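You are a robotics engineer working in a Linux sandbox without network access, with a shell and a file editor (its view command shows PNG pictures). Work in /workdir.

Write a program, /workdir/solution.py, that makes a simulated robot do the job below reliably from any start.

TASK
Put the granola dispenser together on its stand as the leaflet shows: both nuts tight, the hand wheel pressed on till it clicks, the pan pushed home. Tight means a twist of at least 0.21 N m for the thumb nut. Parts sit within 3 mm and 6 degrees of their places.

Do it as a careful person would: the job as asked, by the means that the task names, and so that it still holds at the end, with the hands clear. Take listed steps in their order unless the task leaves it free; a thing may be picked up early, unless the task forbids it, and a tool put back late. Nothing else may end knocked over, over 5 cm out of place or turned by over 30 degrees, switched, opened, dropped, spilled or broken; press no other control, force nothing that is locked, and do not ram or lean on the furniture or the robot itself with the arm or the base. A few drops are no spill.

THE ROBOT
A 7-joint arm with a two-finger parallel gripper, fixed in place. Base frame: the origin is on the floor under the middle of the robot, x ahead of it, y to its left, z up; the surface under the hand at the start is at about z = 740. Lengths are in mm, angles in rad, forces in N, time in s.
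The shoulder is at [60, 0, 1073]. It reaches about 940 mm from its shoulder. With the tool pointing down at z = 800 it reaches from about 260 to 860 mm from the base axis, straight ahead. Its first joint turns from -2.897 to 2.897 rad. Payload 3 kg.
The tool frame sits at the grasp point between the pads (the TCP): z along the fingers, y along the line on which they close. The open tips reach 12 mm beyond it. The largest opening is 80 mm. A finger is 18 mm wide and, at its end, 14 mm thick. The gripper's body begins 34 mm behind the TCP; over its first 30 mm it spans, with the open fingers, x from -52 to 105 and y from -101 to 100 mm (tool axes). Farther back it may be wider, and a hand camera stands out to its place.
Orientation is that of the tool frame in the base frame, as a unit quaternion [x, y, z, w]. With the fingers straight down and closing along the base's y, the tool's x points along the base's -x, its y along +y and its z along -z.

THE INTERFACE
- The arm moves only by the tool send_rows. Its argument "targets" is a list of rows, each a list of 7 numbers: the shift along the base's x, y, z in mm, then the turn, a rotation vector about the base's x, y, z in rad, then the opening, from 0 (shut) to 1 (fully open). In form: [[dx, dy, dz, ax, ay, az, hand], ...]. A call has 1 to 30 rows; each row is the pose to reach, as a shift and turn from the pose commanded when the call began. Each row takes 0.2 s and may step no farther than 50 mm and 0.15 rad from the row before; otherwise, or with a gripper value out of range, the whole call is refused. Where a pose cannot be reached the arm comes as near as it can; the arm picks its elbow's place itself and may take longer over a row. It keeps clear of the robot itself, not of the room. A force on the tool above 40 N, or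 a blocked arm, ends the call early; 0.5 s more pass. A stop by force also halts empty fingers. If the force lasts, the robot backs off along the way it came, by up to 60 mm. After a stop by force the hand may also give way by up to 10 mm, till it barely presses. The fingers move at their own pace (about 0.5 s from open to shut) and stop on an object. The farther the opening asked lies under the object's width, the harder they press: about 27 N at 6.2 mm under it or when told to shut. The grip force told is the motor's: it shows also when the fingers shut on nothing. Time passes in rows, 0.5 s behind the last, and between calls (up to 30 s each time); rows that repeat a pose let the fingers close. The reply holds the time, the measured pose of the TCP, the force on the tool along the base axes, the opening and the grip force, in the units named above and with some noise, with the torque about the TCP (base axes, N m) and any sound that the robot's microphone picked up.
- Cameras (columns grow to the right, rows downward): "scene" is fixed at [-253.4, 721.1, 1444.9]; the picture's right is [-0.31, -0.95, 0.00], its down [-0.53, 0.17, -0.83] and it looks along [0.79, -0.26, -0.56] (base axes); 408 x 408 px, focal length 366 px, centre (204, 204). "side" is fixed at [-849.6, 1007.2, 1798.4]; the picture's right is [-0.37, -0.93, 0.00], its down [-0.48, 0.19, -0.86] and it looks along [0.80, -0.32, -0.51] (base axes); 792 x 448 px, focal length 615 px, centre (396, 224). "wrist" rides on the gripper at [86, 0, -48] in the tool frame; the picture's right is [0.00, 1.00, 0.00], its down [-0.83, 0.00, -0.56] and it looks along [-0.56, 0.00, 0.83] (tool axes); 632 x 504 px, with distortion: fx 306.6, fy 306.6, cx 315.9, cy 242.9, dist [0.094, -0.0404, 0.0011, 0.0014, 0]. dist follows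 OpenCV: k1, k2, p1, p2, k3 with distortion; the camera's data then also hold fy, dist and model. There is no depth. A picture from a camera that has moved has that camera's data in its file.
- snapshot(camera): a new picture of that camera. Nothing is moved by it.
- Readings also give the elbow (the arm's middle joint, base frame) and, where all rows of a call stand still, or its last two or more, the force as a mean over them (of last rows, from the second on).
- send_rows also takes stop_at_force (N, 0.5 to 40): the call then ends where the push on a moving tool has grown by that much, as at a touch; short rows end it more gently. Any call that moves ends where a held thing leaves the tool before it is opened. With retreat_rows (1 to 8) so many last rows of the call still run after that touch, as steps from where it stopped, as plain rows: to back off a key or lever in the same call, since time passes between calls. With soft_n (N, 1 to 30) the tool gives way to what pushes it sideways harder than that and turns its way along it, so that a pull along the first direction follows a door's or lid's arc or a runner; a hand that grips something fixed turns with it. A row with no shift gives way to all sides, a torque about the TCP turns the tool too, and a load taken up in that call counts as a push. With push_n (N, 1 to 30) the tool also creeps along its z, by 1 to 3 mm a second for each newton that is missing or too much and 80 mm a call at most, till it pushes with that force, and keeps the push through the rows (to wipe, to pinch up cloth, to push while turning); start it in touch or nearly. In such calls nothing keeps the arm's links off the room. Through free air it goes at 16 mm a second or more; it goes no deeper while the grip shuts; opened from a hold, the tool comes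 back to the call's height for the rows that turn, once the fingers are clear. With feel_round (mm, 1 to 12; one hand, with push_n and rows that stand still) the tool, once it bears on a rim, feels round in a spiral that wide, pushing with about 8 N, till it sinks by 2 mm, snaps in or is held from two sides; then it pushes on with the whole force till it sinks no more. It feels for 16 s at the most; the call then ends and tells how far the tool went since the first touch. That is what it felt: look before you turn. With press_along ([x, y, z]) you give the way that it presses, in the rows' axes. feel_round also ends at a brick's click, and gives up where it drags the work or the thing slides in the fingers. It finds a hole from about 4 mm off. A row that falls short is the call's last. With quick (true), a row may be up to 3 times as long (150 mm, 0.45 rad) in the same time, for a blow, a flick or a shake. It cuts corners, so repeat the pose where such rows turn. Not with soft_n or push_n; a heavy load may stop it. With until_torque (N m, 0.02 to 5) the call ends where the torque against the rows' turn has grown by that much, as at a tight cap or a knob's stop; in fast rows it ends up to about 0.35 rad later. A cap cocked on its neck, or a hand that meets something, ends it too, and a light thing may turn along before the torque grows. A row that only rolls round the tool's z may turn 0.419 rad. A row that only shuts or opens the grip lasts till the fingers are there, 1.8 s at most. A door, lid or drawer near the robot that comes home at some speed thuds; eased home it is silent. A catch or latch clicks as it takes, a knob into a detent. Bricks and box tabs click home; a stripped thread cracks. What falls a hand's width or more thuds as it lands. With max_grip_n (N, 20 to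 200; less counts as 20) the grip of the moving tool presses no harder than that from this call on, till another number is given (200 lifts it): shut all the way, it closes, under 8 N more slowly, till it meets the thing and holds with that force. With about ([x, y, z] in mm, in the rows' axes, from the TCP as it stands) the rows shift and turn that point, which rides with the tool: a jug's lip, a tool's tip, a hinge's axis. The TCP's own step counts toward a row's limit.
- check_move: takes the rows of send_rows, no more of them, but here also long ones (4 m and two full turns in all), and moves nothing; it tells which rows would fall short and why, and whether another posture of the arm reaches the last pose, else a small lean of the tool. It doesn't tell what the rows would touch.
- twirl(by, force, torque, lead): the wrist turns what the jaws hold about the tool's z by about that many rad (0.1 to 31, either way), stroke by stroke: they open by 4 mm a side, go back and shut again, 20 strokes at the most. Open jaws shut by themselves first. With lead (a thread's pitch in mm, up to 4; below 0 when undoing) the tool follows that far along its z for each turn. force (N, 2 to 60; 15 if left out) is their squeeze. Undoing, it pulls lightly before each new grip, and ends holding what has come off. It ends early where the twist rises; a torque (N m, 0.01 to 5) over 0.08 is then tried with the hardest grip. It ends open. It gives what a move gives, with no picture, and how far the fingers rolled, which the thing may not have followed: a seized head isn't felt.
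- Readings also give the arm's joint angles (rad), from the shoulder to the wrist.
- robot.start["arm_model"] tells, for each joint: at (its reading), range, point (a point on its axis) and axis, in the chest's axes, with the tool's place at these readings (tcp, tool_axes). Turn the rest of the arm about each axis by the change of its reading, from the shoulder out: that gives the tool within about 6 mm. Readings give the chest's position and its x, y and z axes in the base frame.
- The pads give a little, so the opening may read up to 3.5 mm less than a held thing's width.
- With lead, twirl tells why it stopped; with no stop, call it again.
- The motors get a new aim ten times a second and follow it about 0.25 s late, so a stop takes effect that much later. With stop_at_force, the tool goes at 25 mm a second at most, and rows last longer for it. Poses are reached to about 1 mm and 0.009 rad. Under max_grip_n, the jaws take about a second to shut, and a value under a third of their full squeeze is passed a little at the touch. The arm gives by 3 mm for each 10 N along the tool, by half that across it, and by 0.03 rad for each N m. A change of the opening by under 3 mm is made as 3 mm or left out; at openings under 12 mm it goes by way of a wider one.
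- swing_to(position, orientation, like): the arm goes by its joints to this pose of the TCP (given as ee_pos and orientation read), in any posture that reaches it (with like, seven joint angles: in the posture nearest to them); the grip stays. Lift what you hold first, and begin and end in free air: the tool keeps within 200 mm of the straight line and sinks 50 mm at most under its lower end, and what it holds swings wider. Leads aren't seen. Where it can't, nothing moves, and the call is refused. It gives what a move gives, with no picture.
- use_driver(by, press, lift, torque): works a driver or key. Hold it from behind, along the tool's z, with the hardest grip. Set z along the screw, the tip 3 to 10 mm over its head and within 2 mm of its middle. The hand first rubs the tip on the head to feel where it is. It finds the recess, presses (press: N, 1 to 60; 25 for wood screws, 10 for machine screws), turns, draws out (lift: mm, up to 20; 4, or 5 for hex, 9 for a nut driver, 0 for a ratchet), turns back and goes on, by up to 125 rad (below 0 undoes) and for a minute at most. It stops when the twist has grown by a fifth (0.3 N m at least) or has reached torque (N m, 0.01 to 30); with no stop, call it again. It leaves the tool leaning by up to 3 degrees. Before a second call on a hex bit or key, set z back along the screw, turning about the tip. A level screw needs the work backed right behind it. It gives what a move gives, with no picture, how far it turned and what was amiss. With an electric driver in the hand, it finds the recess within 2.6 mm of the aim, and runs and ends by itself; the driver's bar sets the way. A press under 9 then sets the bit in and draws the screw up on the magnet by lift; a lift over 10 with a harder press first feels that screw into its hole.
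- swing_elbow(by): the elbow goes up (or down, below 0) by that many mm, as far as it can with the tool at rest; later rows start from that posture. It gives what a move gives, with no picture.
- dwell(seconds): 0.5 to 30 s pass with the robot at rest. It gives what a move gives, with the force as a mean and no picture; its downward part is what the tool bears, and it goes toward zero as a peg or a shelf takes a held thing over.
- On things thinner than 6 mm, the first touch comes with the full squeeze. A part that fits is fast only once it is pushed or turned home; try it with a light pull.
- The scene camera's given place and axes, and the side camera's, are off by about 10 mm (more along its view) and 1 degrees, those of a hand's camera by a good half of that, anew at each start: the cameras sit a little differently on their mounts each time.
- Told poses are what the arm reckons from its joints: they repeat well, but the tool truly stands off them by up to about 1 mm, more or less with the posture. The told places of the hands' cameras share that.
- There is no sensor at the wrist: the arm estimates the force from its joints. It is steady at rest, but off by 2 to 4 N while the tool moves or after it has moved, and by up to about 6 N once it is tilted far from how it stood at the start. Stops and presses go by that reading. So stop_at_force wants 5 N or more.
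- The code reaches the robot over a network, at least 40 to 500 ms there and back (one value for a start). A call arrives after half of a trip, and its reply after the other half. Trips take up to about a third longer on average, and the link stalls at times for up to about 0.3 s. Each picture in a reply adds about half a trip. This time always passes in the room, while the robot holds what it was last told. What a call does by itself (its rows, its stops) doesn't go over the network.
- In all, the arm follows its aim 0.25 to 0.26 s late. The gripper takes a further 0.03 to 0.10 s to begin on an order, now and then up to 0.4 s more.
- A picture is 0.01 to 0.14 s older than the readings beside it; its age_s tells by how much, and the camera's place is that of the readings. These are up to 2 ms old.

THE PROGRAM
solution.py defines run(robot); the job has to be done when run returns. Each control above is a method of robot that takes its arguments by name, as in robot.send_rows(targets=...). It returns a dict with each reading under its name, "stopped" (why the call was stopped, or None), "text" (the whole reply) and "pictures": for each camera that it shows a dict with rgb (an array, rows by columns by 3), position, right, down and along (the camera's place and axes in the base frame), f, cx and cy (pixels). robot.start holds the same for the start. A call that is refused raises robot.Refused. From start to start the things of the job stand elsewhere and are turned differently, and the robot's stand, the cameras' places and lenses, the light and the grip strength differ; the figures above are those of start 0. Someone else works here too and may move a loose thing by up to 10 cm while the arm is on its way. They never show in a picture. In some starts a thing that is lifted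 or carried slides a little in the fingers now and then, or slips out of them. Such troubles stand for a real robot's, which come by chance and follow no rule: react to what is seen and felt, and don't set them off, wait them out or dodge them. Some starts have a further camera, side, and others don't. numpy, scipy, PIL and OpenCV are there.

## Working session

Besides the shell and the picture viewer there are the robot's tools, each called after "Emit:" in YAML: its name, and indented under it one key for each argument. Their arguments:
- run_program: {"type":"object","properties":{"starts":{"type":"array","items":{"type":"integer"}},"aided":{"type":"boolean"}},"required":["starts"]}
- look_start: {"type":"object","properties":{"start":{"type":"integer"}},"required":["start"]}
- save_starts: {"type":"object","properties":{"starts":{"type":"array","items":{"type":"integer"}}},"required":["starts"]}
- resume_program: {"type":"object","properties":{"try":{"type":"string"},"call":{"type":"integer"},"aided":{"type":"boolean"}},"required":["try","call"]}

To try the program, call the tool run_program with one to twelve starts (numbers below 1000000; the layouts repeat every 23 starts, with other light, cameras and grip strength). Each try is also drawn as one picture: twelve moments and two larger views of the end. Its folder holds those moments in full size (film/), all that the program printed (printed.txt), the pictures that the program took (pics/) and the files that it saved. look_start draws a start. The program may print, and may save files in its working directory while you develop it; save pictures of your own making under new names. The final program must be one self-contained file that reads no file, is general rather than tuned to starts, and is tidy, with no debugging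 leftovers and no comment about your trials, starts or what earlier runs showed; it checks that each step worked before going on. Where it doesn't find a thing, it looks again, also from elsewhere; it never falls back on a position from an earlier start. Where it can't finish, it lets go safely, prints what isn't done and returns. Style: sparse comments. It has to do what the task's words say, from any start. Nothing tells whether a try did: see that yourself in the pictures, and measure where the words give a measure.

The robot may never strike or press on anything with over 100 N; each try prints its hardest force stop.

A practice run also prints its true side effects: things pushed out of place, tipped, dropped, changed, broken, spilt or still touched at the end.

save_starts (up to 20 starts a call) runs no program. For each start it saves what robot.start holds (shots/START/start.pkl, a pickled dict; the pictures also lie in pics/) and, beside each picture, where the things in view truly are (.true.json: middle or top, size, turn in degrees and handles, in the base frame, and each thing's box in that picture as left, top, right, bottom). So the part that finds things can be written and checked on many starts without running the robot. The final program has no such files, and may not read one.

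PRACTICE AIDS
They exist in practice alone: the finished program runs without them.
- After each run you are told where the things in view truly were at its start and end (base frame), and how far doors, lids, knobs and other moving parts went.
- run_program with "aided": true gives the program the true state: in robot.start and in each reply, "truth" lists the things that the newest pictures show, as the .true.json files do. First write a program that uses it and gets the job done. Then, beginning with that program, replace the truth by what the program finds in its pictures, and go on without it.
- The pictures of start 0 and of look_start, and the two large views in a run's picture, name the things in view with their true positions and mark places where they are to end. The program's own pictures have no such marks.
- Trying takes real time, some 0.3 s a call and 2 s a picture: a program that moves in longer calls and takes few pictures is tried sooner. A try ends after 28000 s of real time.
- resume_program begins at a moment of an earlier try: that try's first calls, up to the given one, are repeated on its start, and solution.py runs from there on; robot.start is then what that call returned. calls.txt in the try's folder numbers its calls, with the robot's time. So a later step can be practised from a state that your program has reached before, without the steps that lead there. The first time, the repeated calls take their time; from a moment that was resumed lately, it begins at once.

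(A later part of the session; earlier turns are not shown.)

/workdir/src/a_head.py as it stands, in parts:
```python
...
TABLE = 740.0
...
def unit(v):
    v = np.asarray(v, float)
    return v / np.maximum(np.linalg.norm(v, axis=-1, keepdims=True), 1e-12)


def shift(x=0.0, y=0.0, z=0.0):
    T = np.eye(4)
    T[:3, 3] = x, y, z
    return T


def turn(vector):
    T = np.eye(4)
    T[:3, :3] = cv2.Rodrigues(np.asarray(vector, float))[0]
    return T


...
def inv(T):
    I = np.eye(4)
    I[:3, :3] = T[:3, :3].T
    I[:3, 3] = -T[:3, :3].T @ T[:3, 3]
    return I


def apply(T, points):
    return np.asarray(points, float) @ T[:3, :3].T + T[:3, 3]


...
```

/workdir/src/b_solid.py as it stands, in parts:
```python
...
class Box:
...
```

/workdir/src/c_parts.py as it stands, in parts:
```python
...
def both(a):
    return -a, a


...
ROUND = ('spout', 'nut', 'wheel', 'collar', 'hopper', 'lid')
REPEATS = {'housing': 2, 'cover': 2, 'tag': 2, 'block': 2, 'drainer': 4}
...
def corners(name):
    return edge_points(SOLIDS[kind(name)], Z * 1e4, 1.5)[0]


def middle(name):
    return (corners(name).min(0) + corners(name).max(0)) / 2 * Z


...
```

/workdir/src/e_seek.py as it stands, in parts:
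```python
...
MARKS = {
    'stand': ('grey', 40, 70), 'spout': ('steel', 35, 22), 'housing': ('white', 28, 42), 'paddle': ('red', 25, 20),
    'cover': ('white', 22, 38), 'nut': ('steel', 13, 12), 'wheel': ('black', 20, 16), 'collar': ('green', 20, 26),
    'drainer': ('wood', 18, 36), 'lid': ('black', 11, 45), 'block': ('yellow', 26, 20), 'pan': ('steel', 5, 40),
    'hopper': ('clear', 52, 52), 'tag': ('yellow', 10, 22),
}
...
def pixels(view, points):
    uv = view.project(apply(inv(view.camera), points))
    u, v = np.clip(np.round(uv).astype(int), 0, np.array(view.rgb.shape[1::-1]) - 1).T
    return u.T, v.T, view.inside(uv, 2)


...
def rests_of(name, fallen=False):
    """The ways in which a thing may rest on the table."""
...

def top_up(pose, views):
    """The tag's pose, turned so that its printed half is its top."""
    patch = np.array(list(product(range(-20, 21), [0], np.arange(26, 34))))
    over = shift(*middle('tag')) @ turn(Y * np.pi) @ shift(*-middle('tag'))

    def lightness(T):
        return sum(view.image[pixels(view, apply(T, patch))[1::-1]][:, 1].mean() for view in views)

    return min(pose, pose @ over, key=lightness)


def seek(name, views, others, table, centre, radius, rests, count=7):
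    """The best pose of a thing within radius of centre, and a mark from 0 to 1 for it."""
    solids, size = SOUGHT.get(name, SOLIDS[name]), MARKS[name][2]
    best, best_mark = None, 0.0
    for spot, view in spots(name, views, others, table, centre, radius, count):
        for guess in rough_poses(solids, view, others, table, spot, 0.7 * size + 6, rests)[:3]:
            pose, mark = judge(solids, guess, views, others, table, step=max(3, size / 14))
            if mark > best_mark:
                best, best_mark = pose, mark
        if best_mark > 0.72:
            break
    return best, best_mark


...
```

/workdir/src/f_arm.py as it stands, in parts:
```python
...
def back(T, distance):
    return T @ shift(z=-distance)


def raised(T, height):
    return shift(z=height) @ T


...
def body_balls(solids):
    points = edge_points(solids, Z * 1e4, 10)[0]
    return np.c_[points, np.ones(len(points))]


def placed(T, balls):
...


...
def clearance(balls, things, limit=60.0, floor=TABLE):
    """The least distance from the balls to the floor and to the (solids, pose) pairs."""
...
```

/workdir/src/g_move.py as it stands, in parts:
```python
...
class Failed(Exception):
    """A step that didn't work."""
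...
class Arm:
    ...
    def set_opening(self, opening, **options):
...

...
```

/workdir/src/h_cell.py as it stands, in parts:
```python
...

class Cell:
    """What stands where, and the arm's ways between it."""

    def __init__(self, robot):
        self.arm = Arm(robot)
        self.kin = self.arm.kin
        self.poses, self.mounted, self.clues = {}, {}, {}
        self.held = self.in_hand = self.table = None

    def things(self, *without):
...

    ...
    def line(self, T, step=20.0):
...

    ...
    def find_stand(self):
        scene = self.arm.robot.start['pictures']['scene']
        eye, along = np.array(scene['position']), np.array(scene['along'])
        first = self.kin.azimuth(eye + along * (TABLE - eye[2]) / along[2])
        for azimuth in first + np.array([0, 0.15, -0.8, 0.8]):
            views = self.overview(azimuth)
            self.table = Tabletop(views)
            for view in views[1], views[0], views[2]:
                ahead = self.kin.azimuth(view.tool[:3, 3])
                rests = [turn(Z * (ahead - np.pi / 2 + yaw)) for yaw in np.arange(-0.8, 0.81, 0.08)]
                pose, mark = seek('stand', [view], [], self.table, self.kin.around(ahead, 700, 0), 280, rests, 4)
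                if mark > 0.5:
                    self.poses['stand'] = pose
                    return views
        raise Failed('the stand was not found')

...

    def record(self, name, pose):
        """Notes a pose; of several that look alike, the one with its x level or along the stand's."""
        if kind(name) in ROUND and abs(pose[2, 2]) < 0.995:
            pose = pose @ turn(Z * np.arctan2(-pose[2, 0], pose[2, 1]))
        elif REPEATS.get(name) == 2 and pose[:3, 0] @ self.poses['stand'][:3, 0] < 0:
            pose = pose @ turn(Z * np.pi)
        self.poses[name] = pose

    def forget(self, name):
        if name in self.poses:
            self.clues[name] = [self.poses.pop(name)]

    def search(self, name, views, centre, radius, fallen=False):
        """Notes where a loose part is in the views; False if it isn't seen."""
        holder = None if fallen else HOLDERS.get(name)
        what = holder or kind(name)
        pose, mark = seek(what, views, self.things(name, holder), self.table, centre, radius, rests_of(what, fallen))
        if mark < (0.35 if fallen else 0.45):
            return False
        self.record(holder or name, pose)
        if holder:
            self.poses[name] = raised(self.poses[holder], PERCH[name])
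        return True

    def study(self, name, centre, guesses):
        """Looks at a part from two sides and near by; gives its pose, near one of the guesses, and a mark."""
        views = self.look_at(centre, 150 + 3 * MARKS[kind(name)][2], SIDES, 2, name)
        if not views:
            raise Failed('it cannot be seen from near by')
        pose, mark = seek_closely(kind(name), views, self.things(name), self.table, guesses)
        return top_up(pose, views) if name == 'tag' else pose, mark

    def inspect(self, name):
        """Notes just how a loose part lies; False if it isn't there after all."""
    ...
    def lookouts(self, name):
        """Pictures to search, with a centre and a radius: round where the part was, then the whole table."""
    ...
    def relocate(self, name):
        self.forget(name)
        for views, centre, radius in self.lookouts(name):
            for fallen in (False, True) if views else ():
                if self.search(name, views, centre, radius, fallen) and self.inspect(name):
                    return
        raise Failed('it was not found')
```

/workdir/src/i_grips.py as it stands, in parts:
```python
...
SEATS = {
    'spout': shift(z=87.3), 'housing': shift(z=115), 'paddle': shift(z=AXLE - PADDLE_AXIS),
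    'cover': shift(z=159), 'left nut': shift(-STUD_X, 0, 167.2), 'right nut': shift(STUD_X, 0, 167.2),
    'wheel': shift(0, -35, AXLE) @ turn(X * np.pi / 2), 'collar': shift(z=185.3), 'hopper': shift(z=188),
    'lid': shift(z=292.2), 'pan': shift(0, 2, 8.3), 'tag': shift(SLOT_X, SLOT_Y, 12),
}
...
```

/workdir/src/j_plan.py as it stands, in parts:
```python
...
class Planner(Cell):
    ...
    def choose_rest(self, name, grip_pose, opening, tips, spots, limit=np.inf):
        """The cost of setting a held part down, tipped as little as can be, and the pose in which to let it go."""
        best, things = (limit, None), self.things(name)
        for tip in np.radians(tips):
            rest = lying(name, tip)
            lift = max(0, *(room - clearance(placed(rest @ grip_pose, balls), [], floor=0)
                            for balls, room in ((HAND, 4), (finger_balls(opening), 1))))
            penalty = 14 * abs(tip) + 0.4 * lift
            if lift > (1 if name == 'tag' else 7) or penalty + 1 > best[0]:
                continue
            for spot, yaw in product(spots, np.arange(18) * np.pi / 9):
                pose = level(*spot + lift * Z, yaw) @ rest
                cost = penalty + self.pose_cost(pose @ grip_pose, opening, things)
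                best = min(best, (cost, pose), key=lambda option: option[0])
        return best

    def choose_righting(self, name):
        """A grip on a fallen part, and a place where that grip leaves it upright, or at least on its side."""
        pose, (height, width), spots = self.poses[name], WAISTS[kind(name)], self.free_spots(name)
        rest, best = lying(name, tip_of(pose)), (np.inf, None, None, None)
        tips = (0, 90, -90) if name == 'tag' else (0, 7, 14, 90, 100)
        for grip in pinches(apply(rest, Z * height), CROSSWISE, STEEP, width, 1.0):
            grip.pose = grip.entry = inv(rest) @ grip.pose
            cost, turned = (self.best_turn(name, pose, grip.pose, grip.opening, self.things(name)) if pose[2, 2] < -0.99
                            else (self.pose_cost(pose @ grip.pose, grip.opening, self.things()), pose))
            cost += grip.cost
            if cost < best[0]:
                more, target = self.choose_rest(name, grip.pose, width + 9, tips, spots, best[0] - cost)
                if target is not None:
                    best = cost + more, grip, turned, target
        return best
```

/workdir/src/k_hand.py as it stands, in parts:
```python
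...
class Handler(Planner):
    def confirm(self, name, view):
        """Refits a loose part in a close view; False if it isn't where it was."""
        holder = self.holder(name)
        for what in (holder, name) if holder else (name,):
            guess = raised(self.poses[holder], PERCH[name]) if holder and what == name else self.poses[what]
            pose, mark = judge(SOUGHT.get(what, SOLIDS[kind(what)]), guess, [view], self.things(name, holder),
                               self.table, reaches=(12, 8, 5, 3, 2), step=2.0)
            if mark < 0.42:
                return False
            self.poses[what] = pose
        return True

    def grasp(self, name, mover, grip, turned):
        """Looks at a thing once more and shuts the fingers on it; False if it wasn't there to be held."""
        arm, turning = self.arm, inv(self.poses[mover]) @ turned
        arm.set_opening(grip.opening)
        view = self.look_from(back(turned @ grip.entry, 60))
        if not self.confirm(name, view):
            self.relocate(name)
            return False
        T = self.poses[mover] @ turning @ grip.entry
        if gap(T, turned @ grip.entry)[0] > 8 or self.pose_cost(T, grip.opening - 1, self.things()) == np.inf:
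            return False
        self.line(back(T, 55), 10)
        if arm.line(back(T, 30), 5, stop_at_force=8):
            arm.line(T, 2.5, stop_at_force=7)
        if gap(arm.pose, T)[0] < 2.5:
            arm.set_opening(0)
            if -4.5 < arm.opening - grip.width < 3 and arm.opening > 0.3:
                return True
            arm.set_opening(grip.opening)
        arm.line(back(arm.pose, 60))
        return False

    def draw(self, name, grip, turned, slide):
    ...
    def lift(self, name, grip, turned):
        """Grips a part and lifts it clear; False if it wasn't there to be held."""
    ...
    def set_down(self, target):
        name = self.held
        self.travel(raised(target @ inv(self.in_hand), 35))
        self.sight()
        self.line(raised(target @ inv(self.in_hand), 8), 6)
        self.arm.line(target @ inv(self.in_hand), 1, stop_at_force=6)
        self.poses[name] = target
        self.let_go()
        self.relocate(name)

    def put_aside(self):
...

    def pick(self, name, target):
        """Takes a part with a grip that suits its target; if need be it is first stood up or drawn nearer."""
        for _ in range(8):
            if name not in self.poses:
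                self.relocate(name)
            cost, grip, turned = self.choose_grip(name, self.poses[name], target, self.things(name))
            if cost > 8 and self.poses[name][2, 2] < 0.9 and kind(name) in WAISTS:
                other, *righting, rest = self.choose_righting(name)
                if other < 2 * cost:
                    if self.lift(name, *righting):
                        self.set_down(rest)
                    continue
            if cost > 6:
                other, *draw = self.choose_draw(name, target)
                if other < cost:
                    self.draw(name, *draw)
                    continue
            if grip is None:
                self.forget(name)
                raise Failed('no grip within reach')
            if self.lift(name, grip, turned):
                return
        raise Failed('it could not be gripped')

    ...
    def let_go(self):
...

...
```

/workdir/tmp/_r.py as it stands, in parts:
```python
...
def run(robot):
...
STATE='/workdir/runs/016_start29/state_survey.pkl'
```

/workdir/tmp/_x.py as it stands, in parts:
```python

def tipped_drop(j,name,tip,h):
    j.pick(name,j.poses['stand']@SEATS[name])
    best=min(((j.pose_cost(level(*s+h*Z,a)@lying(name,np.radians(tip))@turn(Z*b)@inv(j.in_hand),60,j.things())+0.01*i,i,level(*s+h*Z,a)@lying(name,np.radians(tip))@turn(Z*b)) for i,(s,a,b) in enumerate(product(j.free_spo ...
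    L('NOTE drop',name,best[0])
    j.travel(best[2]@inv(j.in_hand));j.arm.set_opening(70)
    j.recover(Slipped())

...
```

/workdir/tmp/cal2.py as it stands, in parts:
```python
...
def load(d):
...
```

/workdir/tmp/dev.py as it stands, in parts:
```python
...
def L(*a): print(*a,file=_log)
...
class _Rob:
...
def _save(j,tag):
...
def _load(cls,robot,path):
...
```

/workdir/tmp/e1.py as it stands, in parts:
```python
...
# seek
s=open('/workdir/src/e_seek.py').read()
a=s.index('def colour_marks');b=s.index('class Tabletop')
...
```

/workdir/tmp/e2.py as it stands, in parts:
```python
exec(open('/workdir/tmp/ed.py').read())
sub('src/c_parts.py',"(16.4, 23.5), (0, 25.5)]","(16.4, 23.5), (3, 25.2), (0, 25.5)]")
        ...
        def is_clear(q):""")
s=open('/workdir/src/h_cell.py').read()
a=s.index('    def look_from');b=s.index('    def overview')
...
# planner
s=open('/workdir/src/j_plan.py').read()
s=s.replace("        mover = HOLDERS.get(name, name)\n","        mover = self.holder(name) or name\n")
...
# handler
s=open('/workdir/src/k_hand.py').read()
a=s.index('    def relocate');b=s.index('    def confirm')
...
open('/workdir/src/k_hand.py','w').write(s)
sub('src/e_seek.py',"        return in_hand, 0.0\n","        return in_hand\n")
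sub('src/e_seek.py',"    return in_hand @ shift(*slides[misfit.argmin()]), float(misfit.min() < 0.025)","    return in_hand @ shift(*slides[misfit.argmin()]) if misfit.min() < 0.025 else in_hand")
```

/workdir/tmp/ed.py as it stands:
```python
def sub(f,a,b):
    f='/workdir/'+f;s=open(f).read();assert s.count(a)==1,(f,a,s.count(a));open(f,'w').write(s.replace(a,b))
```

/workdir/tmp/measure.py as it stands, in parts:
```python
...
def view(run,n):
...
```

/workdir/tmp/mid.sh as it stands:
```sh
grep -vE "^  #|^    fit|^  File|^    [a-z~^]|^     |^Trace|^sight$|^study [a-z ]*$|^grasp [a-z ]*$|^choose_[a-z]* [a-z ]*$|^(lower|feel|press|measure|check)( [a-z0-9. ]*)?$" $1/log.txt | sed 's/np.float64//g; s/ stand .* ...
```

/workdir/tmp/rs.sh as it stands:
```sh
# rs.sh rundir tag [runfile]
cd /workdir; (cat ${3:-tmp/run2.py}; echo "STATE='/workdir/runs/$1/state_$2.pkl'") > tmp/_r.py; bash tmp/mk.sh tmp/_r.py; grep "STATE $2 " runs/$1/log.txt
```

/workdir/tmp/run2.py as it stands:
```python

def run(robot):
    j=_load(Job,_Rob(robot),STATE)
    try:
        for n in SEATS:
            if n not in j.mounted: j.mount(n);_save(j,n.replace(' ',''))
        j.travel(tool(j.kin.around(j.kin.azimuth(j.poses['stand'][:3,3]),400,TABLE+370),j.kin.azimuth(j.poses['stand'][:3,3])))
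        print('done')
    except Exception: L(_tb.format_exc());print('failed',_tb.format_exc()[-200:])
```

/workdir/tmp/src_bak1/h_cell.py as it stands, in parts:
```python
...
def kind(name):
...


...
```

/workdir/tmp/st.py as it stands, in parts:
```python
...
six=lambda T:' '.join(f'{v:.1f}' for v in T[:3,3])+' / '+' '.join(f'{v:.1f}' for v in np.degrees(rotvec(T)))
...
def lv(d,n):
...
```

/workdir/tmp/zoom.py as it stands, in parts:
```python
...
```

```bash
cd /workdir; awk '/NOTE drop tag/{f=1} f' runs/021_start29/log.txt | grep -vE "^  File|^    [a-eg-z~^]|^     " | sed 's/np.float64//g; s/ T\[[^]]*\]//' | cut -c1-150 | awk '/choose_righting ->/{f=1} f' | head -75; grep -n "fit.* spout" runs/021_start29/log.txt | cut -c1-90 | head -12
```

```text
choose_righting -> ((7.7), 't-60/a0 w50', '493.0 155.4 740.0 / 0.0 0.0 -80.0')
grasp tag tag
  #230 send_3  t536 p[497.8, -412.4, 865.1] F[-0.2, -1.9, 0.8] o65.7 g0.0 
  #231 send_7  t539 p[505.2, -430.0, 807.4] F[0.1, -0.6, 1.6] o65.7 g0.1 
  #232 swing  t540 p[505.7, -429.8, 807.6] F[-1.1, -3.3, -0.2] o65.7 g0.1 
    fit41 asm q0.92 d 1.5 0.6 -0.7 / 0.0 0.0 0.4
grasp -> (False, 't-60/a0 w50')
choose_righting tag
choose_righting -> ((26.7), 't-55/a0 w50', '526.0 114.8 742.0 / 73.7 -61.9 -61.9')
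grasp tag tag
  #234 send_3  t544 p[505.6, -429.6, 807.3] F[-1.2, -3.2, -0.1] o65.7 g0.2 
  #235 send_23  t549 p[567.9, -407.9, 802.9] F[0.7, -2.2, -0.8] o65.7 g0.1 
    fit42 asm q0.93 d -1.5 -0.7 -0.0 / 0.0 -0.0 -0.4
  #237 send_3  t551 p[563.1, -409.7, 798.9] F[0.4, -0.2, -0.1] o65.7 g0.0 
  #238 send_5 {'stop_at_force': 8} t552 p[550.0, -414.0, 779.2] F[0.1, 0.5, 0.6] o65.7 g0.0 
  #239 send_13 {'stop_at_force': 7} t556 p[535.0, -420.0, 755.4] F[-0.7, 0.7, 3.1] o65.5 g0.0 
  #240 send_3  t557 p[534.3, -420.1, 755.3] F[0.1, -0.2, 3.5] o49.0 g27.5 
grasp -> (True, 't-55/a0 w50')
  #241 send_4  t558 p[534.1, -420.3, 768.2] F[1.1, 1.1, 0.7] o49.0 g27.6 
  #242 send_6  t560 p[534.0, -420.5, 813.2] F[-1.6, -1.6, -0.4] o49.0 g27.3 
set_down
  #243 send_29  t567 p[493.0, 108.9, 790.2] F[-1.0, -0.7, 0.8] o49.0 g27.0 
sight
    fit43 tag q0.73 d -0.1 -1.3 0.3 / -1.9 0.6 0.0
    fit44 stand q0.00 d 0.0 0.0 0.0 / 0.0 0.0 0.0
sight -> in hand -0.1 -1.3 0.3 / -1.9 0.6 0.0 stand 735.3 30.1 740.0 / 0.1 -0.0 -90.0
  #245 send_5  t569 p[493.1, 109.7, 764.1] F[-0.1, -0.4, 1.6] o49.0 g27.4 
  #246 send_9 {'stop_at_force': 6} t571 p[493.2, 109.7, 755.8] F[-0.2, -1.4, 1.0] o49.0 g27.1 
  #247 send_3  t572 p[493.2, 109.9, 755.8] F[-0.2, -1.1, 0.7] o58.9 g0.1 
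  #248 send_3  t574 p[499.5, 110.3, 765.6] F[-0.8, -0.8, -1.2] o58.9 g0.1 
  #249 send_5  t575 p[521.5, 114.2, 799.6] F[0.1, 0.9, 0.9] o58.9 g0.1 
relocate tag
  #250 send_9  t578 p[446.5, 99.0, 1040.3] F[0.1, -0.5, 1.1] o58.9 g0.2 
study tag
  #252 send_9  t583 p[464.3, 135.9, 865.2] F[-2.2, -0.4, 1.2] o58.9 g0.0 
  #253 swing  t584 p[464.1, 135.8, 865.2] F[0.2, -1.9, 1.2] o58.9 g0.1 
  #255 send_14  t588 p[475.7, 75.6, 865.9] F[-1.3, -1.5, 0.8] o58.9 g0.2 
    fit45 tag q0.78 d 19.7 3.5 1.3 / 73.6 -62.1 -62.0
    fit46 tag q0.78 d 19.7 3.5 1.3 / 73.6 -62.1 -62.0
study -> ((0.78), 'tip', 90, '525.3 115.6 741.3 / 73.6 -62.1 -62.0')
choose_righting tag
choose_righting -> ((25.5), 't-80/a0 w50', '526.0 114.8 742.0 / 73.7 -61.9 -61.9')
grasp tag tag
  #257 send_3  t600 p[475.7, 75.6, 865.6] F[-0.5, -1.5, 0.9] o65.9 g0.1 
  #258 send_9  t603 p[503.3, 111.5, 812.6] F[0.5, -2.8, 0.2] o65.9 g0.1 
    fit47 asm q0.85 d 0.8 -0.0 -0.5 / -0.0 0.0 0.0
grasp -> (False, 't-80/a0 w50')
choose_righting tag
choose_righting -> ((25.9), 't-70/a0 w50', '526.0 114.8 742.0 / 73.7 -61.9 -61.9')
grasp tag tag
  #260 send_3  t606 p[503.4, 111.7, 812.4] F[-0.6, -2.5, -1.0] o65.9 g0.1 
  #261 send_4  t608 p[513.2, 113.1, 810.4] F[0.0, -0.8, 2.6] o65.9 g0.0 
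    fit48 asm q0.74 d 0.2 -0.2 -0.3 / 0.0 -0.0 -0.1
grasp -> (False, 't-70/a0 w50')
choose_righting tag
choose_righting -> ((27.5), 't-50/a0 w50', '526.0 114.8 742.0 / 73.7 -61.9 -61.9')
grasp tag tag
  #263 send_3  t611 p[513.2, 113.3, 810.6] F[1.2, -0.4, 2.4] o65.9 g0.0 
  #264 send_5  t612 p[532.1, 116.0, 800.5] F[-0.1, 0.9, 1.4] o65.9 g0.1 
    fit49 asm q0.94 d -0.5 -0.1 -0.2 / -0.0 -0.0 0.1
grasp -> (False, 't-50/a0 w50')
choose_righting tag
choose_righting -> (inf, None, False)
choose_draw tag
choose_draw -> (inf, None)
pick RAISED Failed('no grip within reach')
Traceback (most recent call last):
<run_path>.Failed: no grip within reach

27:    fit1 spout q0.34 d -2.4 15.3 19.5 / 73.6 -0.1 -0.1
28:    fit2 spout q0.34 d -2.4 15.3 19.5 / 73.6 -0.1 -0.1
37:    fit3 spout q0.78 d 6.3 4.3 39.6 / 179.9 0.0 -0.3
38:    fit4 spout q0.78 d 6.3 4.3 39.6 / 179.9 0.0 -0.3
57:    fit6 spout q0.76 d 0.1 -12.4 2.3 / -0.5 0.1 -0.0
71:    fit8 spout q0.79 d 14.5 18.1 18.0 / 73.2 -26.9 -31.9
72:    fit9 spout q0.79 d 14.5 18.1 18.0 / 73.2 -26.9 -31.9
91:    fit11 spout q0.96 d 0.4 -0.4 0.2 / 0.4 -0.3 -0.0
105:    fit13 spout q0.89 d -0.1 -0.1 -0.1 / 0.0 -0.0 -0.0
106:    fit14 spout q0.89 d -0.1 -0.1 -0.1 / 0.0 -0.0 -0.0
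122:    fit16 spout q0.72 d 0.1 -0.5 -0.2 / -0.4 0.1 0.0
136:    fit18 spout q0.88 d -0.1 0.1 0.0 / 0.0 0.0 0.0
```

```bash
cd /workdir; python3 - <<'EOF'
exec(open('/workdir/tmp/ed.py').read())
sub('src/e_seek.py',"""            if mark > best_mark:
                best, best_mark = pose, mark
        if best_mark > 0.72:""","""            if mark > best_mark and clearance(placed(pose, body_balls(solids)), others, 0, 0) > -4:
                best, best_mark = pose, mark
        if best_mark > 0.72:""")
s=open('/workdir/src/h_cell.py').read()
a=s.index('    def record');b=s.index('    def forget')
s=s[:a]+'''    def record(self, name, pose):
        """Notes a pose; of several that look alike, the one with its x level or along the stand's."""
        if kind(name) in ROUND and abs(pose[2, 2]) < 0.995:
            pose = pose @ turn(Z * np.arctan2(-pose[2, 0], pose[2, 1]))
        elif REPEATS.get(name) == 2 and pose[:3, 0] @ self.poses['stand'][:3, 0] < 0:
            pose = pose @ turn(Z * np.pi)
        self.poses[name] = grounded(name, pose)

'''+s[b:]
s=s.replace('''def search(self, name, views, centre, radius, fallen=False):''','''def search(self, name, views, centre, radius, fallen=False, ruled_out=()):''')
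s=s.replace('''        pose, mark = seek(what, views, self.things(name, holder), self.table, centre, radius, rests_of(what, fallen))
''','''        others = [*self.things(name, holder), *ruled_out]
        pose, mark = seek(what, views, others, self.table, centre, radius, rests_of(what, fallen))
''')
s=s.replace('''        if mark > 0.5:
            self.record(name, pose)
        return mark > 0.5
''','''        if mark > 0.55:
            self.record(name, pose)
        return mark > 0.55
''')
s=s.replace('''        for views, centre, radius in self.lookouts(name):
            for fallen in (False, True) if views else ():
                if self.search(name, views, centre, radius, fallen) and self.inspect(name):
                    return
''','''        ruled_out = []
        for views, centre, radius in self.lookouts(name):
            for fallen in (False, True, True) if views else ():
                if self.search(name, views, centre, radius, fallen, ruled_out):
                    place = shift(*apply(self.poses[name], middle(name)))
                    if self.inspect(name):
                        return
                    ruled_out.append(([Box(*[both(0.8 * MARKS[kind(name)][2] + 5)] * 3, 'table')], place))
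''')
s=s.replace('''class Cell:
''','''def grounded(name, pose):
    """The pose of a part, put on the table if it is all but there."""
    height = apply(pose, corners(name))[:, 2].min() - TABLE
    return raised(pose, -height) if height < 1.2 else pose


class Cell:
''')
s=s.replace('''        if not views:
            raise Failed('it cannot be seen from near by')
''','''        if not views:
            return guesses[0], 0.0
''')
open('/workdir/src/h_cell.py','w').write(s)
sub('src/k_hand.py',"            self.poses[what] = pose\n","            self.poses[what] = grounded(what, pose)\n")
sub('src/k_hand.py',"""        arm.line(back(arm.pose, 60))
        return False""","""        arm.line(back(arm.pose, 60))
        self.forget(name)
        return False""")
sub('src/k_hand.py',"""            self.relocate(name)
            return False
        T =""","""            self.forget(name)
            return False
        T =""")
sub('src/k_hand.py',"""        self.poses[name] = target
        self.let_go()
        self.relocate(name)
""","""        self.poses[name] = target
        self.let_go()
        self.relocate(name)
""")
sub('src/k_hand.py',"for _ in range(8):\n            if name not in self.poses","for _ in range(10):\n            if name not in self.poses")
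EOF
sed -i "s/^TESTS=.*/TESTS=[('tag',25,60),('hopper',60,30),('wheel',70,25),('collar',70,30)]/" tmp/_x.py; bash tmp/rs.sh 016_start29 survey tmp/_x.py
```

```text
built
STATE survey call 15
```

Emit:
resume_program:
  try: "016_start29"
  call: 15

```text
start 29: the program ran to its end; ended at 562 s after 182 calls; force stops 0; side effects: none; picture: runs/022_start29/film.png
truly, at the start (base frame, mm): steel spout middle [560.0, 102.0, 760.0], turned -61.0 degrees; wheel housing middle [611.0, 344.0, 762.0], turned -117.0 degrees; housing cover middle [732.0, 358.0, 760.0], turned -93.0 degrees; paddle wheel middle [735.0, 232.0, 761.0], turned -89.0 degrees; sealing collar middle [512.0, -54.0, 751.0], turned -56.0 degrees; clear hopper middle [867.0, -159.0, 799.0], turned -80.0 degrees; hopper lid middle [797.0, -316.0, 756.0], turned -81.0 degrees; spill pan middle [832.0, 395.0, 748.0], turned 0.0 degrees; granola name tag middle [841.0, 242.0, 764.0], turned -87.0 degrees; thumb nut middle [514.0, -246.0, 747.0], turned -81.0 degrees; thumb nut middle [523.0, -319.0, 747.0], turned -65.0 degrees; black hand wheel middle [631.0, -201.0, 753.0], turned -125.0 degrees
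truly, at the end (base frame, mm): steel spout middle [560.0, 102.0, 760.0], turned -61.0 degrees; wheel housing middle [611.0, 344.0, 762.0], turned -117.0 degrees; housing cover middle [732.0, 358.0, 760.0], turned -93.0 degrees; paddle wheel middle [735.0, 232.0, 761.0], turned -89.0 degrees; sealing collar middle [615.0, -427.0, 751.0], turned -96.0 degrees; clear hopper middle [420.0, 403.0, 796.0], turned 80.0 degrees; hopper lid middle [797.0, -316.0, 756.0], turned -81.0 degrees; spill pan middle [832.0, 395.0, 748.0], turned 0.0 degrees; granola name tag middle [443.0, 339.0, 742.0], turned 180.0 degrees; thumb nut middle [514.0, -246.0, 747.0], turned -81.0 degrees; thumb nut middle [523.0, -319.0, 747.0], turned -65.0 degrees; black hand wheel middle [641.0, -216.0, 753.0], turned -175.0 degrees; big fig tree middle [852.0, -786.0, 1338.0], turned 180.0 degrees; draining block middle [867.0, -159.0, 751.0], turned -80.0 degrees
truly, parts that move: corn flakes knob turns from 0 (shut) to 360 (open) degrees: 0 at the start, 0 to 0 on the way, 0 at the end
failed tag tion.py", line 1855, in g
    try: r=f(self,*a,**k)
           ~^^^^^^^^^^^^^
  File "solution.py", line 1531, in pick
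    raise Failed('no grip within reach')
<run_path>.Failed: no grip within reach
```

```bash
cd /workdir; bash tmp/mid.sh runs/022_start29 | head -110
```

```text
RESUME off by ((0.62), (0.00))
pick tag
choose_draw -> ((6.7), 't-15/a0 w70')
grasp -> (True, 't-15/a0 w70')
grasp -> (True, 't-20/a0 w4')
NOTE drop tag 0.63
recover
pick tag
relocate tag
study -> ((0.24), 'tip', 70, '819.1 187.2 741.6 / 43.4 69.4 99.0')
study -> ((0.83), 'tip', 178, '444.0 377.1 779.3 / -179.0 -2.4 2.2')
choose_righting -> (inf, None, False)
choose_draw -> (inf, None)
pick RAISED Failed('no grip within reach')
<run_path>.Failed: no grip within reach

pick hopper
grasp -> (True, 't0/a0 w4')
NOTE drop hopper 0.66
recover
pick hopper
relocate hopper
study -> ((0.3), 'tip', 25, '803.6 -40.2 766.2 / 20.7 19.5 92.3')
study -> ((0.32), 'tip', 37, '908.9 -113.7 775.0 / 28.6 27.8 80.1')
study -> ((0.85), 'tip', 90, '530.3 441.0 792.5 / 89.8 -7.0 -7.0')
grasp -> (True, 't0/a0 w4')
set_down
sight -> in hand -0.4 -0.9 -0.2 / 0.0 0.3 -0.0
relocate hopper
study -> ((0.84), 'tip', 2, '418.3 401.6 740.6 / -1.4 1.2 -0.0')
STATE hopper call 93
pick wheel
grasp -> (True, 't-40/a0 w36.6')
NOTE drop wheel 0.89
recover
pick wheel
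relocate wheel
study -> ((0.19), 'tip', 0, '510.0 -53.3 740.0 / 0.0 0.0 0.0')
study -> ((0.9), 'tip', 0, '600.4 -485.1 740.1 / -0.0 0.0 0.0')
grasp -> (True, 't-40/a0 w36.6')
set_down
sight -> in hand -0.6 -0.3 0.4 / 0.3 0.7 0.0
relocate wheel
study -> ((0.89), 'tip', 0, '641.8 -215.8 740.2 / -0.0 0.0 0.0')
STATE wheel call 141
pick collar
grasp -> (True, 't0/a0 w57')
NOTE drop collar 0.80
recover
pick collar
relocate collar
study -> ((0.92), 'tip', 69, '570.1 -490.1 761.9 / 0.5 -101.5 -148.1')
grasp -> (True, 't20/a0 w57')
set_down
sight -> in hand 0.1 0.0 -0.4 / 0.6 0.5 0.0
relocate collar
study -> ((0.9), 'tip', 0, '615.3 -425.9 739.9 / -0.0 -0.1 -0.0')
STATE collar call 182
```

```bash
cd /workdir; grep -nE "fit[0-9]+ (tag|hopper|wheel|collar) " runs/022_start29/log.txt | awk '{print $2,$3,$4}' | tr '\n' ';'; python3 - <<'EOF'
import pickle
F=pickle.load(open('/workdir/runs/022_start29/fits.pkl','rb'))
sel=[i for i,f in enumerate(F) if f[0] in('tag','hopper','collar') and f[4]>.7]
print();print(sel)
import subprocess
subprocess.run(['python3','/workdir/tmp/zoom.py','/workdir/runs/022_start29','4','260','1']+[str(i) for i in sel[:8]])
EOF
```

```text
fit4 tag q0.24;fit5 tag q0.24;fit6 tag q0.83;fit7 tag q0.83;fit10 hopper q0.30;fit11 hopper q0.30;fit12 hopper q0.32;fit13 hopper q0.32;fit14 hopper q0.85;fit15 hopper q0.85;fit17 hopper q0.70;fit19 hopper q0.84;fit20 hopper q0.84;fit22 wheel q0.19;fit23 wheel q0.19;fit24 wheel q0.90;fit25 wheel q0.90;fit27 wheel q0.58;fit29 wheel q0.89;fit30 wheel q0.89;fit32 collar q0.92;fit33 collar q0.92;fit35 collar q0.91;fit37 collar q0.90;fit38 collar q0.90;
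[6, 7, 14, 15, 17, 19, 20, 32, 33, 35, 37, 38]
```

View /workdir/tmp/a.png

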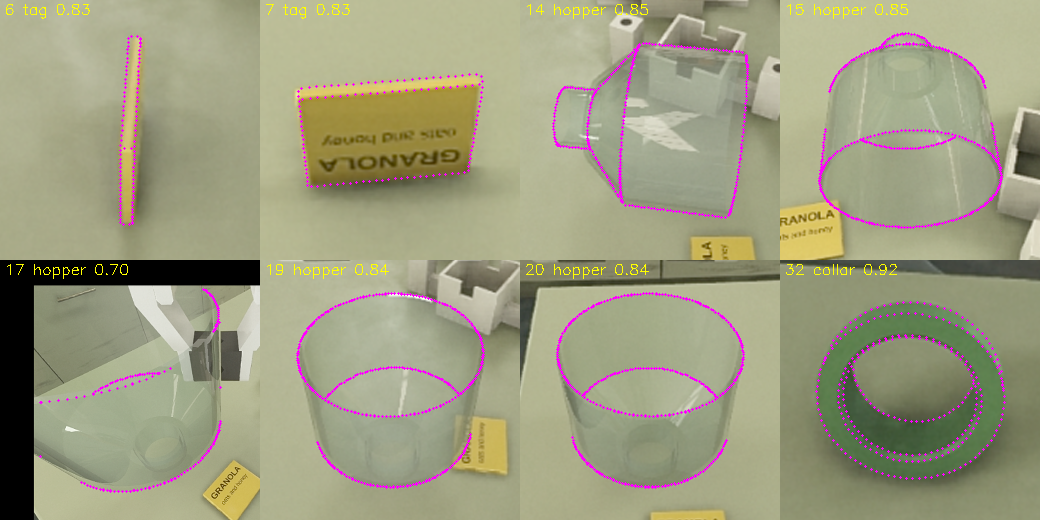

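```bash
cd /workdir; python3 - <<'EOF'
exec(open('/workdir/tmp/ed.py').read())
sub('src/j_plan.py',"tips = (0, 90, -90) if name == 'tag'","tips = (0, 90, -90, 140, -140) if name == 'tag'")
sub('src/j_plan.py',"if lift > (1 if name == 'tag' else 7) or","if lift > (1 if name == 'tag' and not tip else 7) or")
sub('tmp/_x.py',"(np.pi/2,-np.pi/2,0,np.pi)[:2 if name!='tag' else 4]","(np.pi/2,-np.pi/2) if name!='tag' else (0,np.pi)")
EOF
sed -i "s/^TESTS=.*/TESTS=[('tag',35,20),('left nut',88,6),('wheel',88,8)]/" tmp/_x.py; bash tmp/rs.sh 016_start1 survey tmp/_x.py
```

```text
built
STATE survey call 15
```

Emit:
resume_program:
  try: "016_start1"
  call: 15

```text
start 1: the program ran to its end; ended at 283 s after 103 calls; force stops 0; side effects: none; picture: runs/023_start1/film.png
truly, at the start (base frame, mm): steel spout middle [459.0, 342.0, 760.0], turned -49.0 degrees; wheel housing middle [305.0, 485.0, 762.0], turned -54.0 degrees; housing cover middle [356.0, 621.0, 760.0], turned -30.0 degrees; paddle wheel middle [490.0, 542.0, 761.0], turned -65.0 degrees; sealing collar middle [625.0, 163.0, 751.0], turned -60.0 degrees; clear hopper middle [830.0, 411.0, 799.0], turned -75.0 degrees; hopper lid middle [923.0, 214.0, 756.0], turned -76.0 degrees; spill pan middle [507.0, 698.0, 748.0], turned 45.0 degrees; granola name tag middle [620.0, 575.0, 764.0], turned -26.0 degrees; thumb nut middle [725.0, 45.0, 747.0], turned -54.0 degrees; thumb nut middle [808.0, 121.0, 747.0], turned -21.0 degrees; black hand wheel middle [671.0, 100.0, 753.0], turned -68.0 degrees
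truly, at the end (base frame, mm): steel spout middle [459.0, 342.0, 760.0], turned -49.0 degrees; wheel housing middle [305.0, 485.0, 762.0], turned -54.0 degrees; housing cover middle [356.0, 621.0, 760.0], turned -30.0 degrees; paddle wheel middle [490.0, 542.0, 761.0], turned -65.0 degrees; sealing collar middle [625.0, 163.0, 751.0], turned -60.0 degrees; clear hopper middle [830.0, 411.0, 799.0], turned -75.0 degrees; hopper lid middle [923.0, 214.0, 756.0], turned -76.0 degrees; spill pan middle [507.0, 698.0, 748.0], turned 45.0 degrees; granola name tag middle [637.0, -57.0, 760.0], turned 179.0 degrees; thumb nut middle [725.0, 45.0, 747.0], turned -54.0 degrees; thumb nut middle [808.0, 121.0, 747.0], turned -21.0 degrees; black hand wheel middle [736.0, 105.0, 753.0], turned -71.0 degrees; draining block middle [830.0, 411.0, 751.0], turned -75.0 degrees
failed left nut   j.travel(best[2]@inv(j.in_hand));j.arm.set_opening(70)
    ~~~~~~~~^^^^^^^^^^^^^^^^^^^^^^^^
  File "solution.py", line 1084, in travel
    raise Failed('no free way')
<run_path>.Failed: no free way

failed wheel   j.travel(best[2]@inv(j.in_hand));j.arm.set_opening(70)
    ~~~~~~~~^^^^^^^^^^^^^^^^^^^^^^^^
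  File "solution.py", line 1084, in travel
    raise Failed('no free way')
<run_path>.Failed: no free way
```

```bash
cd /workdir; bash tmp/mid.sh runs/023_start1 | head -40; grep -E "^  #" runs/023_start1/log.txt | awk '$0 ~ /o4[0-9]\./' | head -4 | cut -c1-130
```

```text
RESUME off by ((0.90), (0.00))
pick tag
grasp -> (True, 't-20/a0 w4')
NOTE drop tag 0.78
recover
pick tag
relocate tag
study -> ((0.27), 'tip', 63, '613.2 577.1 742.0 / 49.7 39.9 30.3')
study -> ((0.82), 'tip', 90, '105.1 593.9 741.2 / 89.5 9.5 9.4')
choose_righting -> ((7.9), 't-60/a0 w50', '637.3 -55.8 740.0 / 0.0 0.0 60.0')
grasp -> (True, 't-60/a0 w50')
set_down
sight -> in hand -0.4 -0.6 -1.9 / -0.2 -0.0 -0.1
relocate tag
study -> ((0.91), 'tip', 1, '636.7 -55.5 739.5 / -1.3 -0.4 60.1')
grasp -> (True, 't-20/a0 w4')
set_down
sight -> in hand -1.4 -0.0 -2.0 / 0.0 0.0 0.0
relocate tag
study -> ((0.84), 'tip', 180, '637.1 -56.7 779.4 / 0.3 180.0 -0.0')
STATE tag call 74
pick left nut
grasp -> (True, 't0/a0 w28')
NOTE drop left nut inf
<run_path>.Failed: no free way

pick wheel
grasp -> (False, 't-40/a0 w36.6')
relocate wheel
study -> ((0.91), 'tip', 0, '736.0 105.8 740.2 / -0.0 -0.0 0.0')
grasp -> (True, 't-40/a0 w36.6')
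NOTE drop wheel inf
<run_path>.Failed: no free way

  #35 send_3  t127 p[113.1, 561.0, 755.3] F[0.2, 0.0, 1.5] T[0.16, -0.19, 0.08] o48.6 g39.8 
  #36 send_4  t129 p[112.2, 560.9, 769.5] F[1.2, -0.9, -0.2] T[0.29, 0.05, -0.19] o48.6 g40.3 
  #37 send_6  t131 p[112.9, 561.1, 814.2] F[0.9, 0.0, 0.3] T[0.17, -0.03, -0.04] o48.6 g39.9 
  #38 send_30  t138 p[551.6, 2.2, 913.7] F[0.0, 1.6, -1.0] T[0.11, 0.22, 0.11] o48.6 g39.9 
```

```bash
cd /workdir; python3 - <<'EOF'
import pickle
F=pickle.load(open('/workdir/runs/023_start1/fits.pkl','rb'))
sel=[i for i,f in enumerate(F) if f[0] in('tag',) and f[4]>.7]
print();print(sel)
import subprocess
subprocess.run(['python3','/workdir/tmp/zoom.py','/workdir/runs/023_start1','4','240','0']+[str(i) for i in sel[:8]])
EOF
```

```text
[4, 5, 7, 9, 10, 13, 14]
```

View /workdir/tmp/a.png

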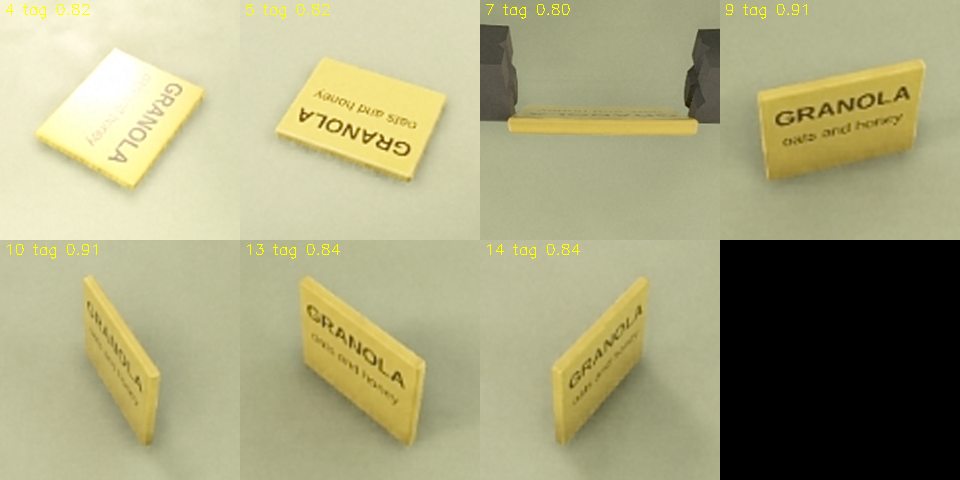

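```bash
cd /workdir; python3 - <<'EOF'
s=open('/workdir/src/e_seek.py').read()
a=s.index('def top_up');b=s.index('def seek(')
s=s[:a]+'''def top_up(pose, views):
    """The tag's pose, turned so that its printed half is its top."""
    band = np.mgrid[-20:21:1.5, 0:1, 26:33][:, :, 0].T
    over = shift(*middle('tag')) @ turn(Y * np.pi) @ shift(*-middle('tag'))

    def contrast(T, view):
        facing = unit(apply(inv(T), view.camera[:3, 3]))[1]
        u, v, _ = pixels(view, apply(T, band + 2 * np.sign(facing) * Y))
        return np.abs(np.diff(view.image[v, u, 1])).mean() * abs(facing)

    return max(pose, pose @ over, key=lambda T: sum(contrast(T, view) for view in views))


'''+s[b:]
open('/workdir/src/e_seek.py','w').write(s)
EOF
cat > tmp/p9.py <<'EOF'
exec(open('/workdir/tmp/st.py').read())
for d,idx in (('runs/023_start1',(4,9,13)),('runs/022_start29',(6,))):
    F=pickle.load(open(d+'/fits.pkl','rb'))
    for i in idx:
        vs=[lv(d,F[k][1]) for k in (i,i+1)]
        print(d,i,[six(top_up(F[i][3],w)) for w in (vs,vs[:1],vs[1:])],'was',six(F[i][3]))
EOF
python3 tmp/p9.py
cat > tmp/_x.py <<'EOF'

def lay(j,name,tips):
    f=Planner.choose_rest
    Planner.choose_rest=lambda s,n,g,o,t,sp,l=np.inf: f(s,n,g,o,tips,sp,l)
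    c,g,t,rest=j.choose_righting(name)
    Planner.choose_rest=f
    if not j.lift(name,g,t):
        j.relocate(name);return lay(j,name,tips)
    j.set_down(rest)

def run(robot):
    j=_load(Job,_Rob(robot),STATE)
    for name,tips in TESTS:
        try:
            for t in tips: lay(j,name,t)
            j.pick(name,j.poses['stand']@SEATS[name])
            j.put_aside();_save(j,name.replace(' ',''))
        except Exception:
            L(_tb.format_exc());print('failed',name,_tb.format_exc()[-200:])
            if j.held: j.held=None;j.arm.set_opening(70)
TESTS=[('left nut',[(80,-80),(160,-160)]),('wheel',[(82,-82),(160,-160)])]
EOF
bash tmp/rs.sh 016_start1 survey tmp/_x.py
```

```text
runs/023_start1 4 ['105.1 593.9 741.2 / 89.5 9.5 9.4', '105.1 593.9 741.2 / 89.5 9.5 9.4', '105.1 593.9 741.2 / 89.5 9.5 9.4'] was 113.5 554.8 741.3 / 12.7 -121.1 -120.8
runs/023_start1 9 ['636.7 -55.5 739.5 / -1.3 -0.4 60.1', '636.7 -55.5 739.5 / -1.3 -0.4 60.1', '636.7 -55.5 739.5 / -1.3 -0.4 60.1'] was 636.7 -55.5 739.5 / -1.3 -0.4 60.1
runs/023_start1 13 ['637.1 -56.7 739.4 / -0.0 -0.0 -0.2', '637.1 -56.7 739.4 / -0.0 -0.0 -0.2', '637.1 -56.7 739.4 / -0.0 -0.0 -0.2'] was 637.1 -56.7 739.4 / -0.0 -0.0 -0.2
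runs/022_start29 6 ['444.0 377.1 779.3 / -179.0 -2.4 2.2', '443.0 377.8 739.3 / -2.2 1.4 -178.5', '444.0 377.1 779.3 / -179.0 -2.4 2.2'] was 443.0 377.8 739.3 / -2.2 1.4 -178.5
built
STATE survey call 15
```

Emit:
resume_program:
  try: "016_start1"
  call: 15

```text
start 1: the program ran to its end; ended at 347 s after 138 calls; force stops 0; side effects: none; picture: runs/024_start1/film.png
truly, at the start (base frame, mm): steel spout middle [459.0, 342.0, 760.0], turned -49.0 degrees; wheel housing middle [305.0, 485.0, 762.0], turned -54.0 degrees; housing cover middle [356.0, 621.0, 760.0], turned -30.0 degrees; paddle wheel middle [490.0, 542.0, 761.0], turned -65.0 degrees; sealing collar middle [625.0, 163.0, 751.0], turned -60.0 degrees; clear hopper middle [830.0, 411.0, 799.0], turned -75.0 degrees; hopper lid middle [923.0, 214.0, 756.0], turned -76.0 degrees; spill pan middle [507.0, 698.0, 748.0], turned 45.0 degrees; granola name tag middle [620.0, 575.0, 764.0], turned -26.0 degrees; thumb nut middle [725.0, 45.0, 747.0], turned -54.0 degrees; thumb nut middle [808.0, 121.0, 747.0], turned -21.0 degrees; black hand wheel middle [671.0, 100.0, 753.0], turned -68.0 degrees
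truly, at the end (base frame, mm): steel spout middle [459.0, 342.0, 760.0], turned -49.0 degrees; wheel housing middle [305.0, 485.0, 762.0], turned -54.0 degrees; housing cover middle [356.0, 621.0, 760.0], turned -30.0 degrees; paddle wheel middle [490.0, 542.0, 761.0], turned -65.0 degrees; sealing collar middle [625.0, 163.0, 751.0], turned -60.0 degrees; clear hopper middle [830.0, 411.0, 799.0], turned -75.0 degrees; hopper lid middle [923.0, 214.0, 756.0], turned -76.0 degrees; spill pan middle [507.0, 698.0, 748.0], turned 45.0 degrees; granola name tag middle [620.0, 575.0, 764.0], turned -26.0 degrees; thumb nut middle [725.0, 45.0, 747.0], turned -54.0 degrees; thumb nut middle [93.0, 542.0, 754.0], turned 0.0 degrees; black hand wheel middle [600.0, 2.0, 753.0], turned -112.0 degrees
failed left nut 
                             ~~~~~~~~~~~~~~~~~~~~~~~^~~~~~~~
ValueError: matmul: Input operand 1 does not have enough dimensions (has 0, gufunc core with signature (n?,k),(k,m?)->(n?,m?) requires 1)
```

```bash
cd /workdir; bash tmp/mid.sh runs/024_start1 | head -60; grep -A12 "^Traceback" runs/024_start1/log.txt | grep -E "File" | head
```

```text
RESUME off by ((0.79), (0.00))
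choose_righting -> ((28.7), 't30/a0 w28.4', '96.2 531.4 755.9 / -80.0 0.0 0.0')
grasp -> (True, 't30/a0 w28.4')
set_down
sight -> in hand 0.1 -0.5 -0.3 / 0.7 -0.2 0.0
relocate left nut
study -> ((0.88), 'tip', 90, '92.1 533.8 753.6 / 0.2 -127.2 -127.1')
choose_righting -> (inf, None, False)
grasp RAISED ValueError('matmul: Input operand 1 does not have enough dimensions (has 0, gufunc core with signature (n?,k),(k,m?)-
ValueError: matmul: Input operand 1 does not have enough dimensions (has 0, gufunc core with signature (n?,k),(k,m?)->(n?,m?) requ

choose_righting -> ((27.1), 't30/a0 w36.6', '587.7 -0.2 758.3 / -67.4 56.5 -65.0')
grasp -> (True, 't30/a0 w36.6')
set_down
sight -> in hand 0.1 -2.0 0.0 / 0.4 -0.2 0.0
relocate wheel
study -> ((0.77), 'tip', 84, '589.3 -4.3 756.3 / 60.7 71.8 79.4')
choose_righting -> ((48.7), 't66/a0 w36.6', '633.1 -55.1 771.5 / 125.4 105.2 18.5')
grasp -> (True, 't66/a0 w36.6')
set_down
sight -> in hand -0.2 -1.5 0.5 / -1.1 -0.6 0.0
relocate wheel
study -> ((0.9), 'tip', 180, '648.0 -57.2 765.2 / -180.0 -0.0 0.0')
pick wheel
choose_righting -> ((31.6), 't-25/a0 w36.6', '612.2 4.1 765.7 / 81.6 -68.5 -57.4')
grasp -> (True, 't-25/a0 w36.6')
set_down
sight -> in hand 0.0 1.2 -0.7 / 1.1 0.3 -0.0
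relocate wheel
study -> ((0.9), 'tip', 90, '615.1 8.6 758.0 / 70.8 -66.9 -66.9')
choose_righting -> ((8.8), 't-65/a0 w36.6', '603.0 2.5 742.6 / 11.6 -9.8 -79.6')
grasp -> (True, 't-65/a0 w36.6')
set_down
sight -> in hand -0.0 -0.4 1.0 / -0.3 -0.1 -0.0
relocate wheel
study -> ((0.92), 'tip', 0, '608.1 3.9 740.0 / -0.0 0.0 0.0')
grasp -> (True, 't-40/a0 w36.6')
set_down
sight -> in hand 0.6 -0.1 0.1 / 0.5 0.5 -0.0
relocate wheel
study -> ((0.9), 'tip', 0, '599.6 1.9 740.2 / -0.0 0.0 0.0')
STATE wheel call 138
  File "solution.py", line 1896, in run
  File "solution.py", line 1888, in lay
  File "solution.py", line 1489, in lift
  File "solution.py", line 1857, in g
```

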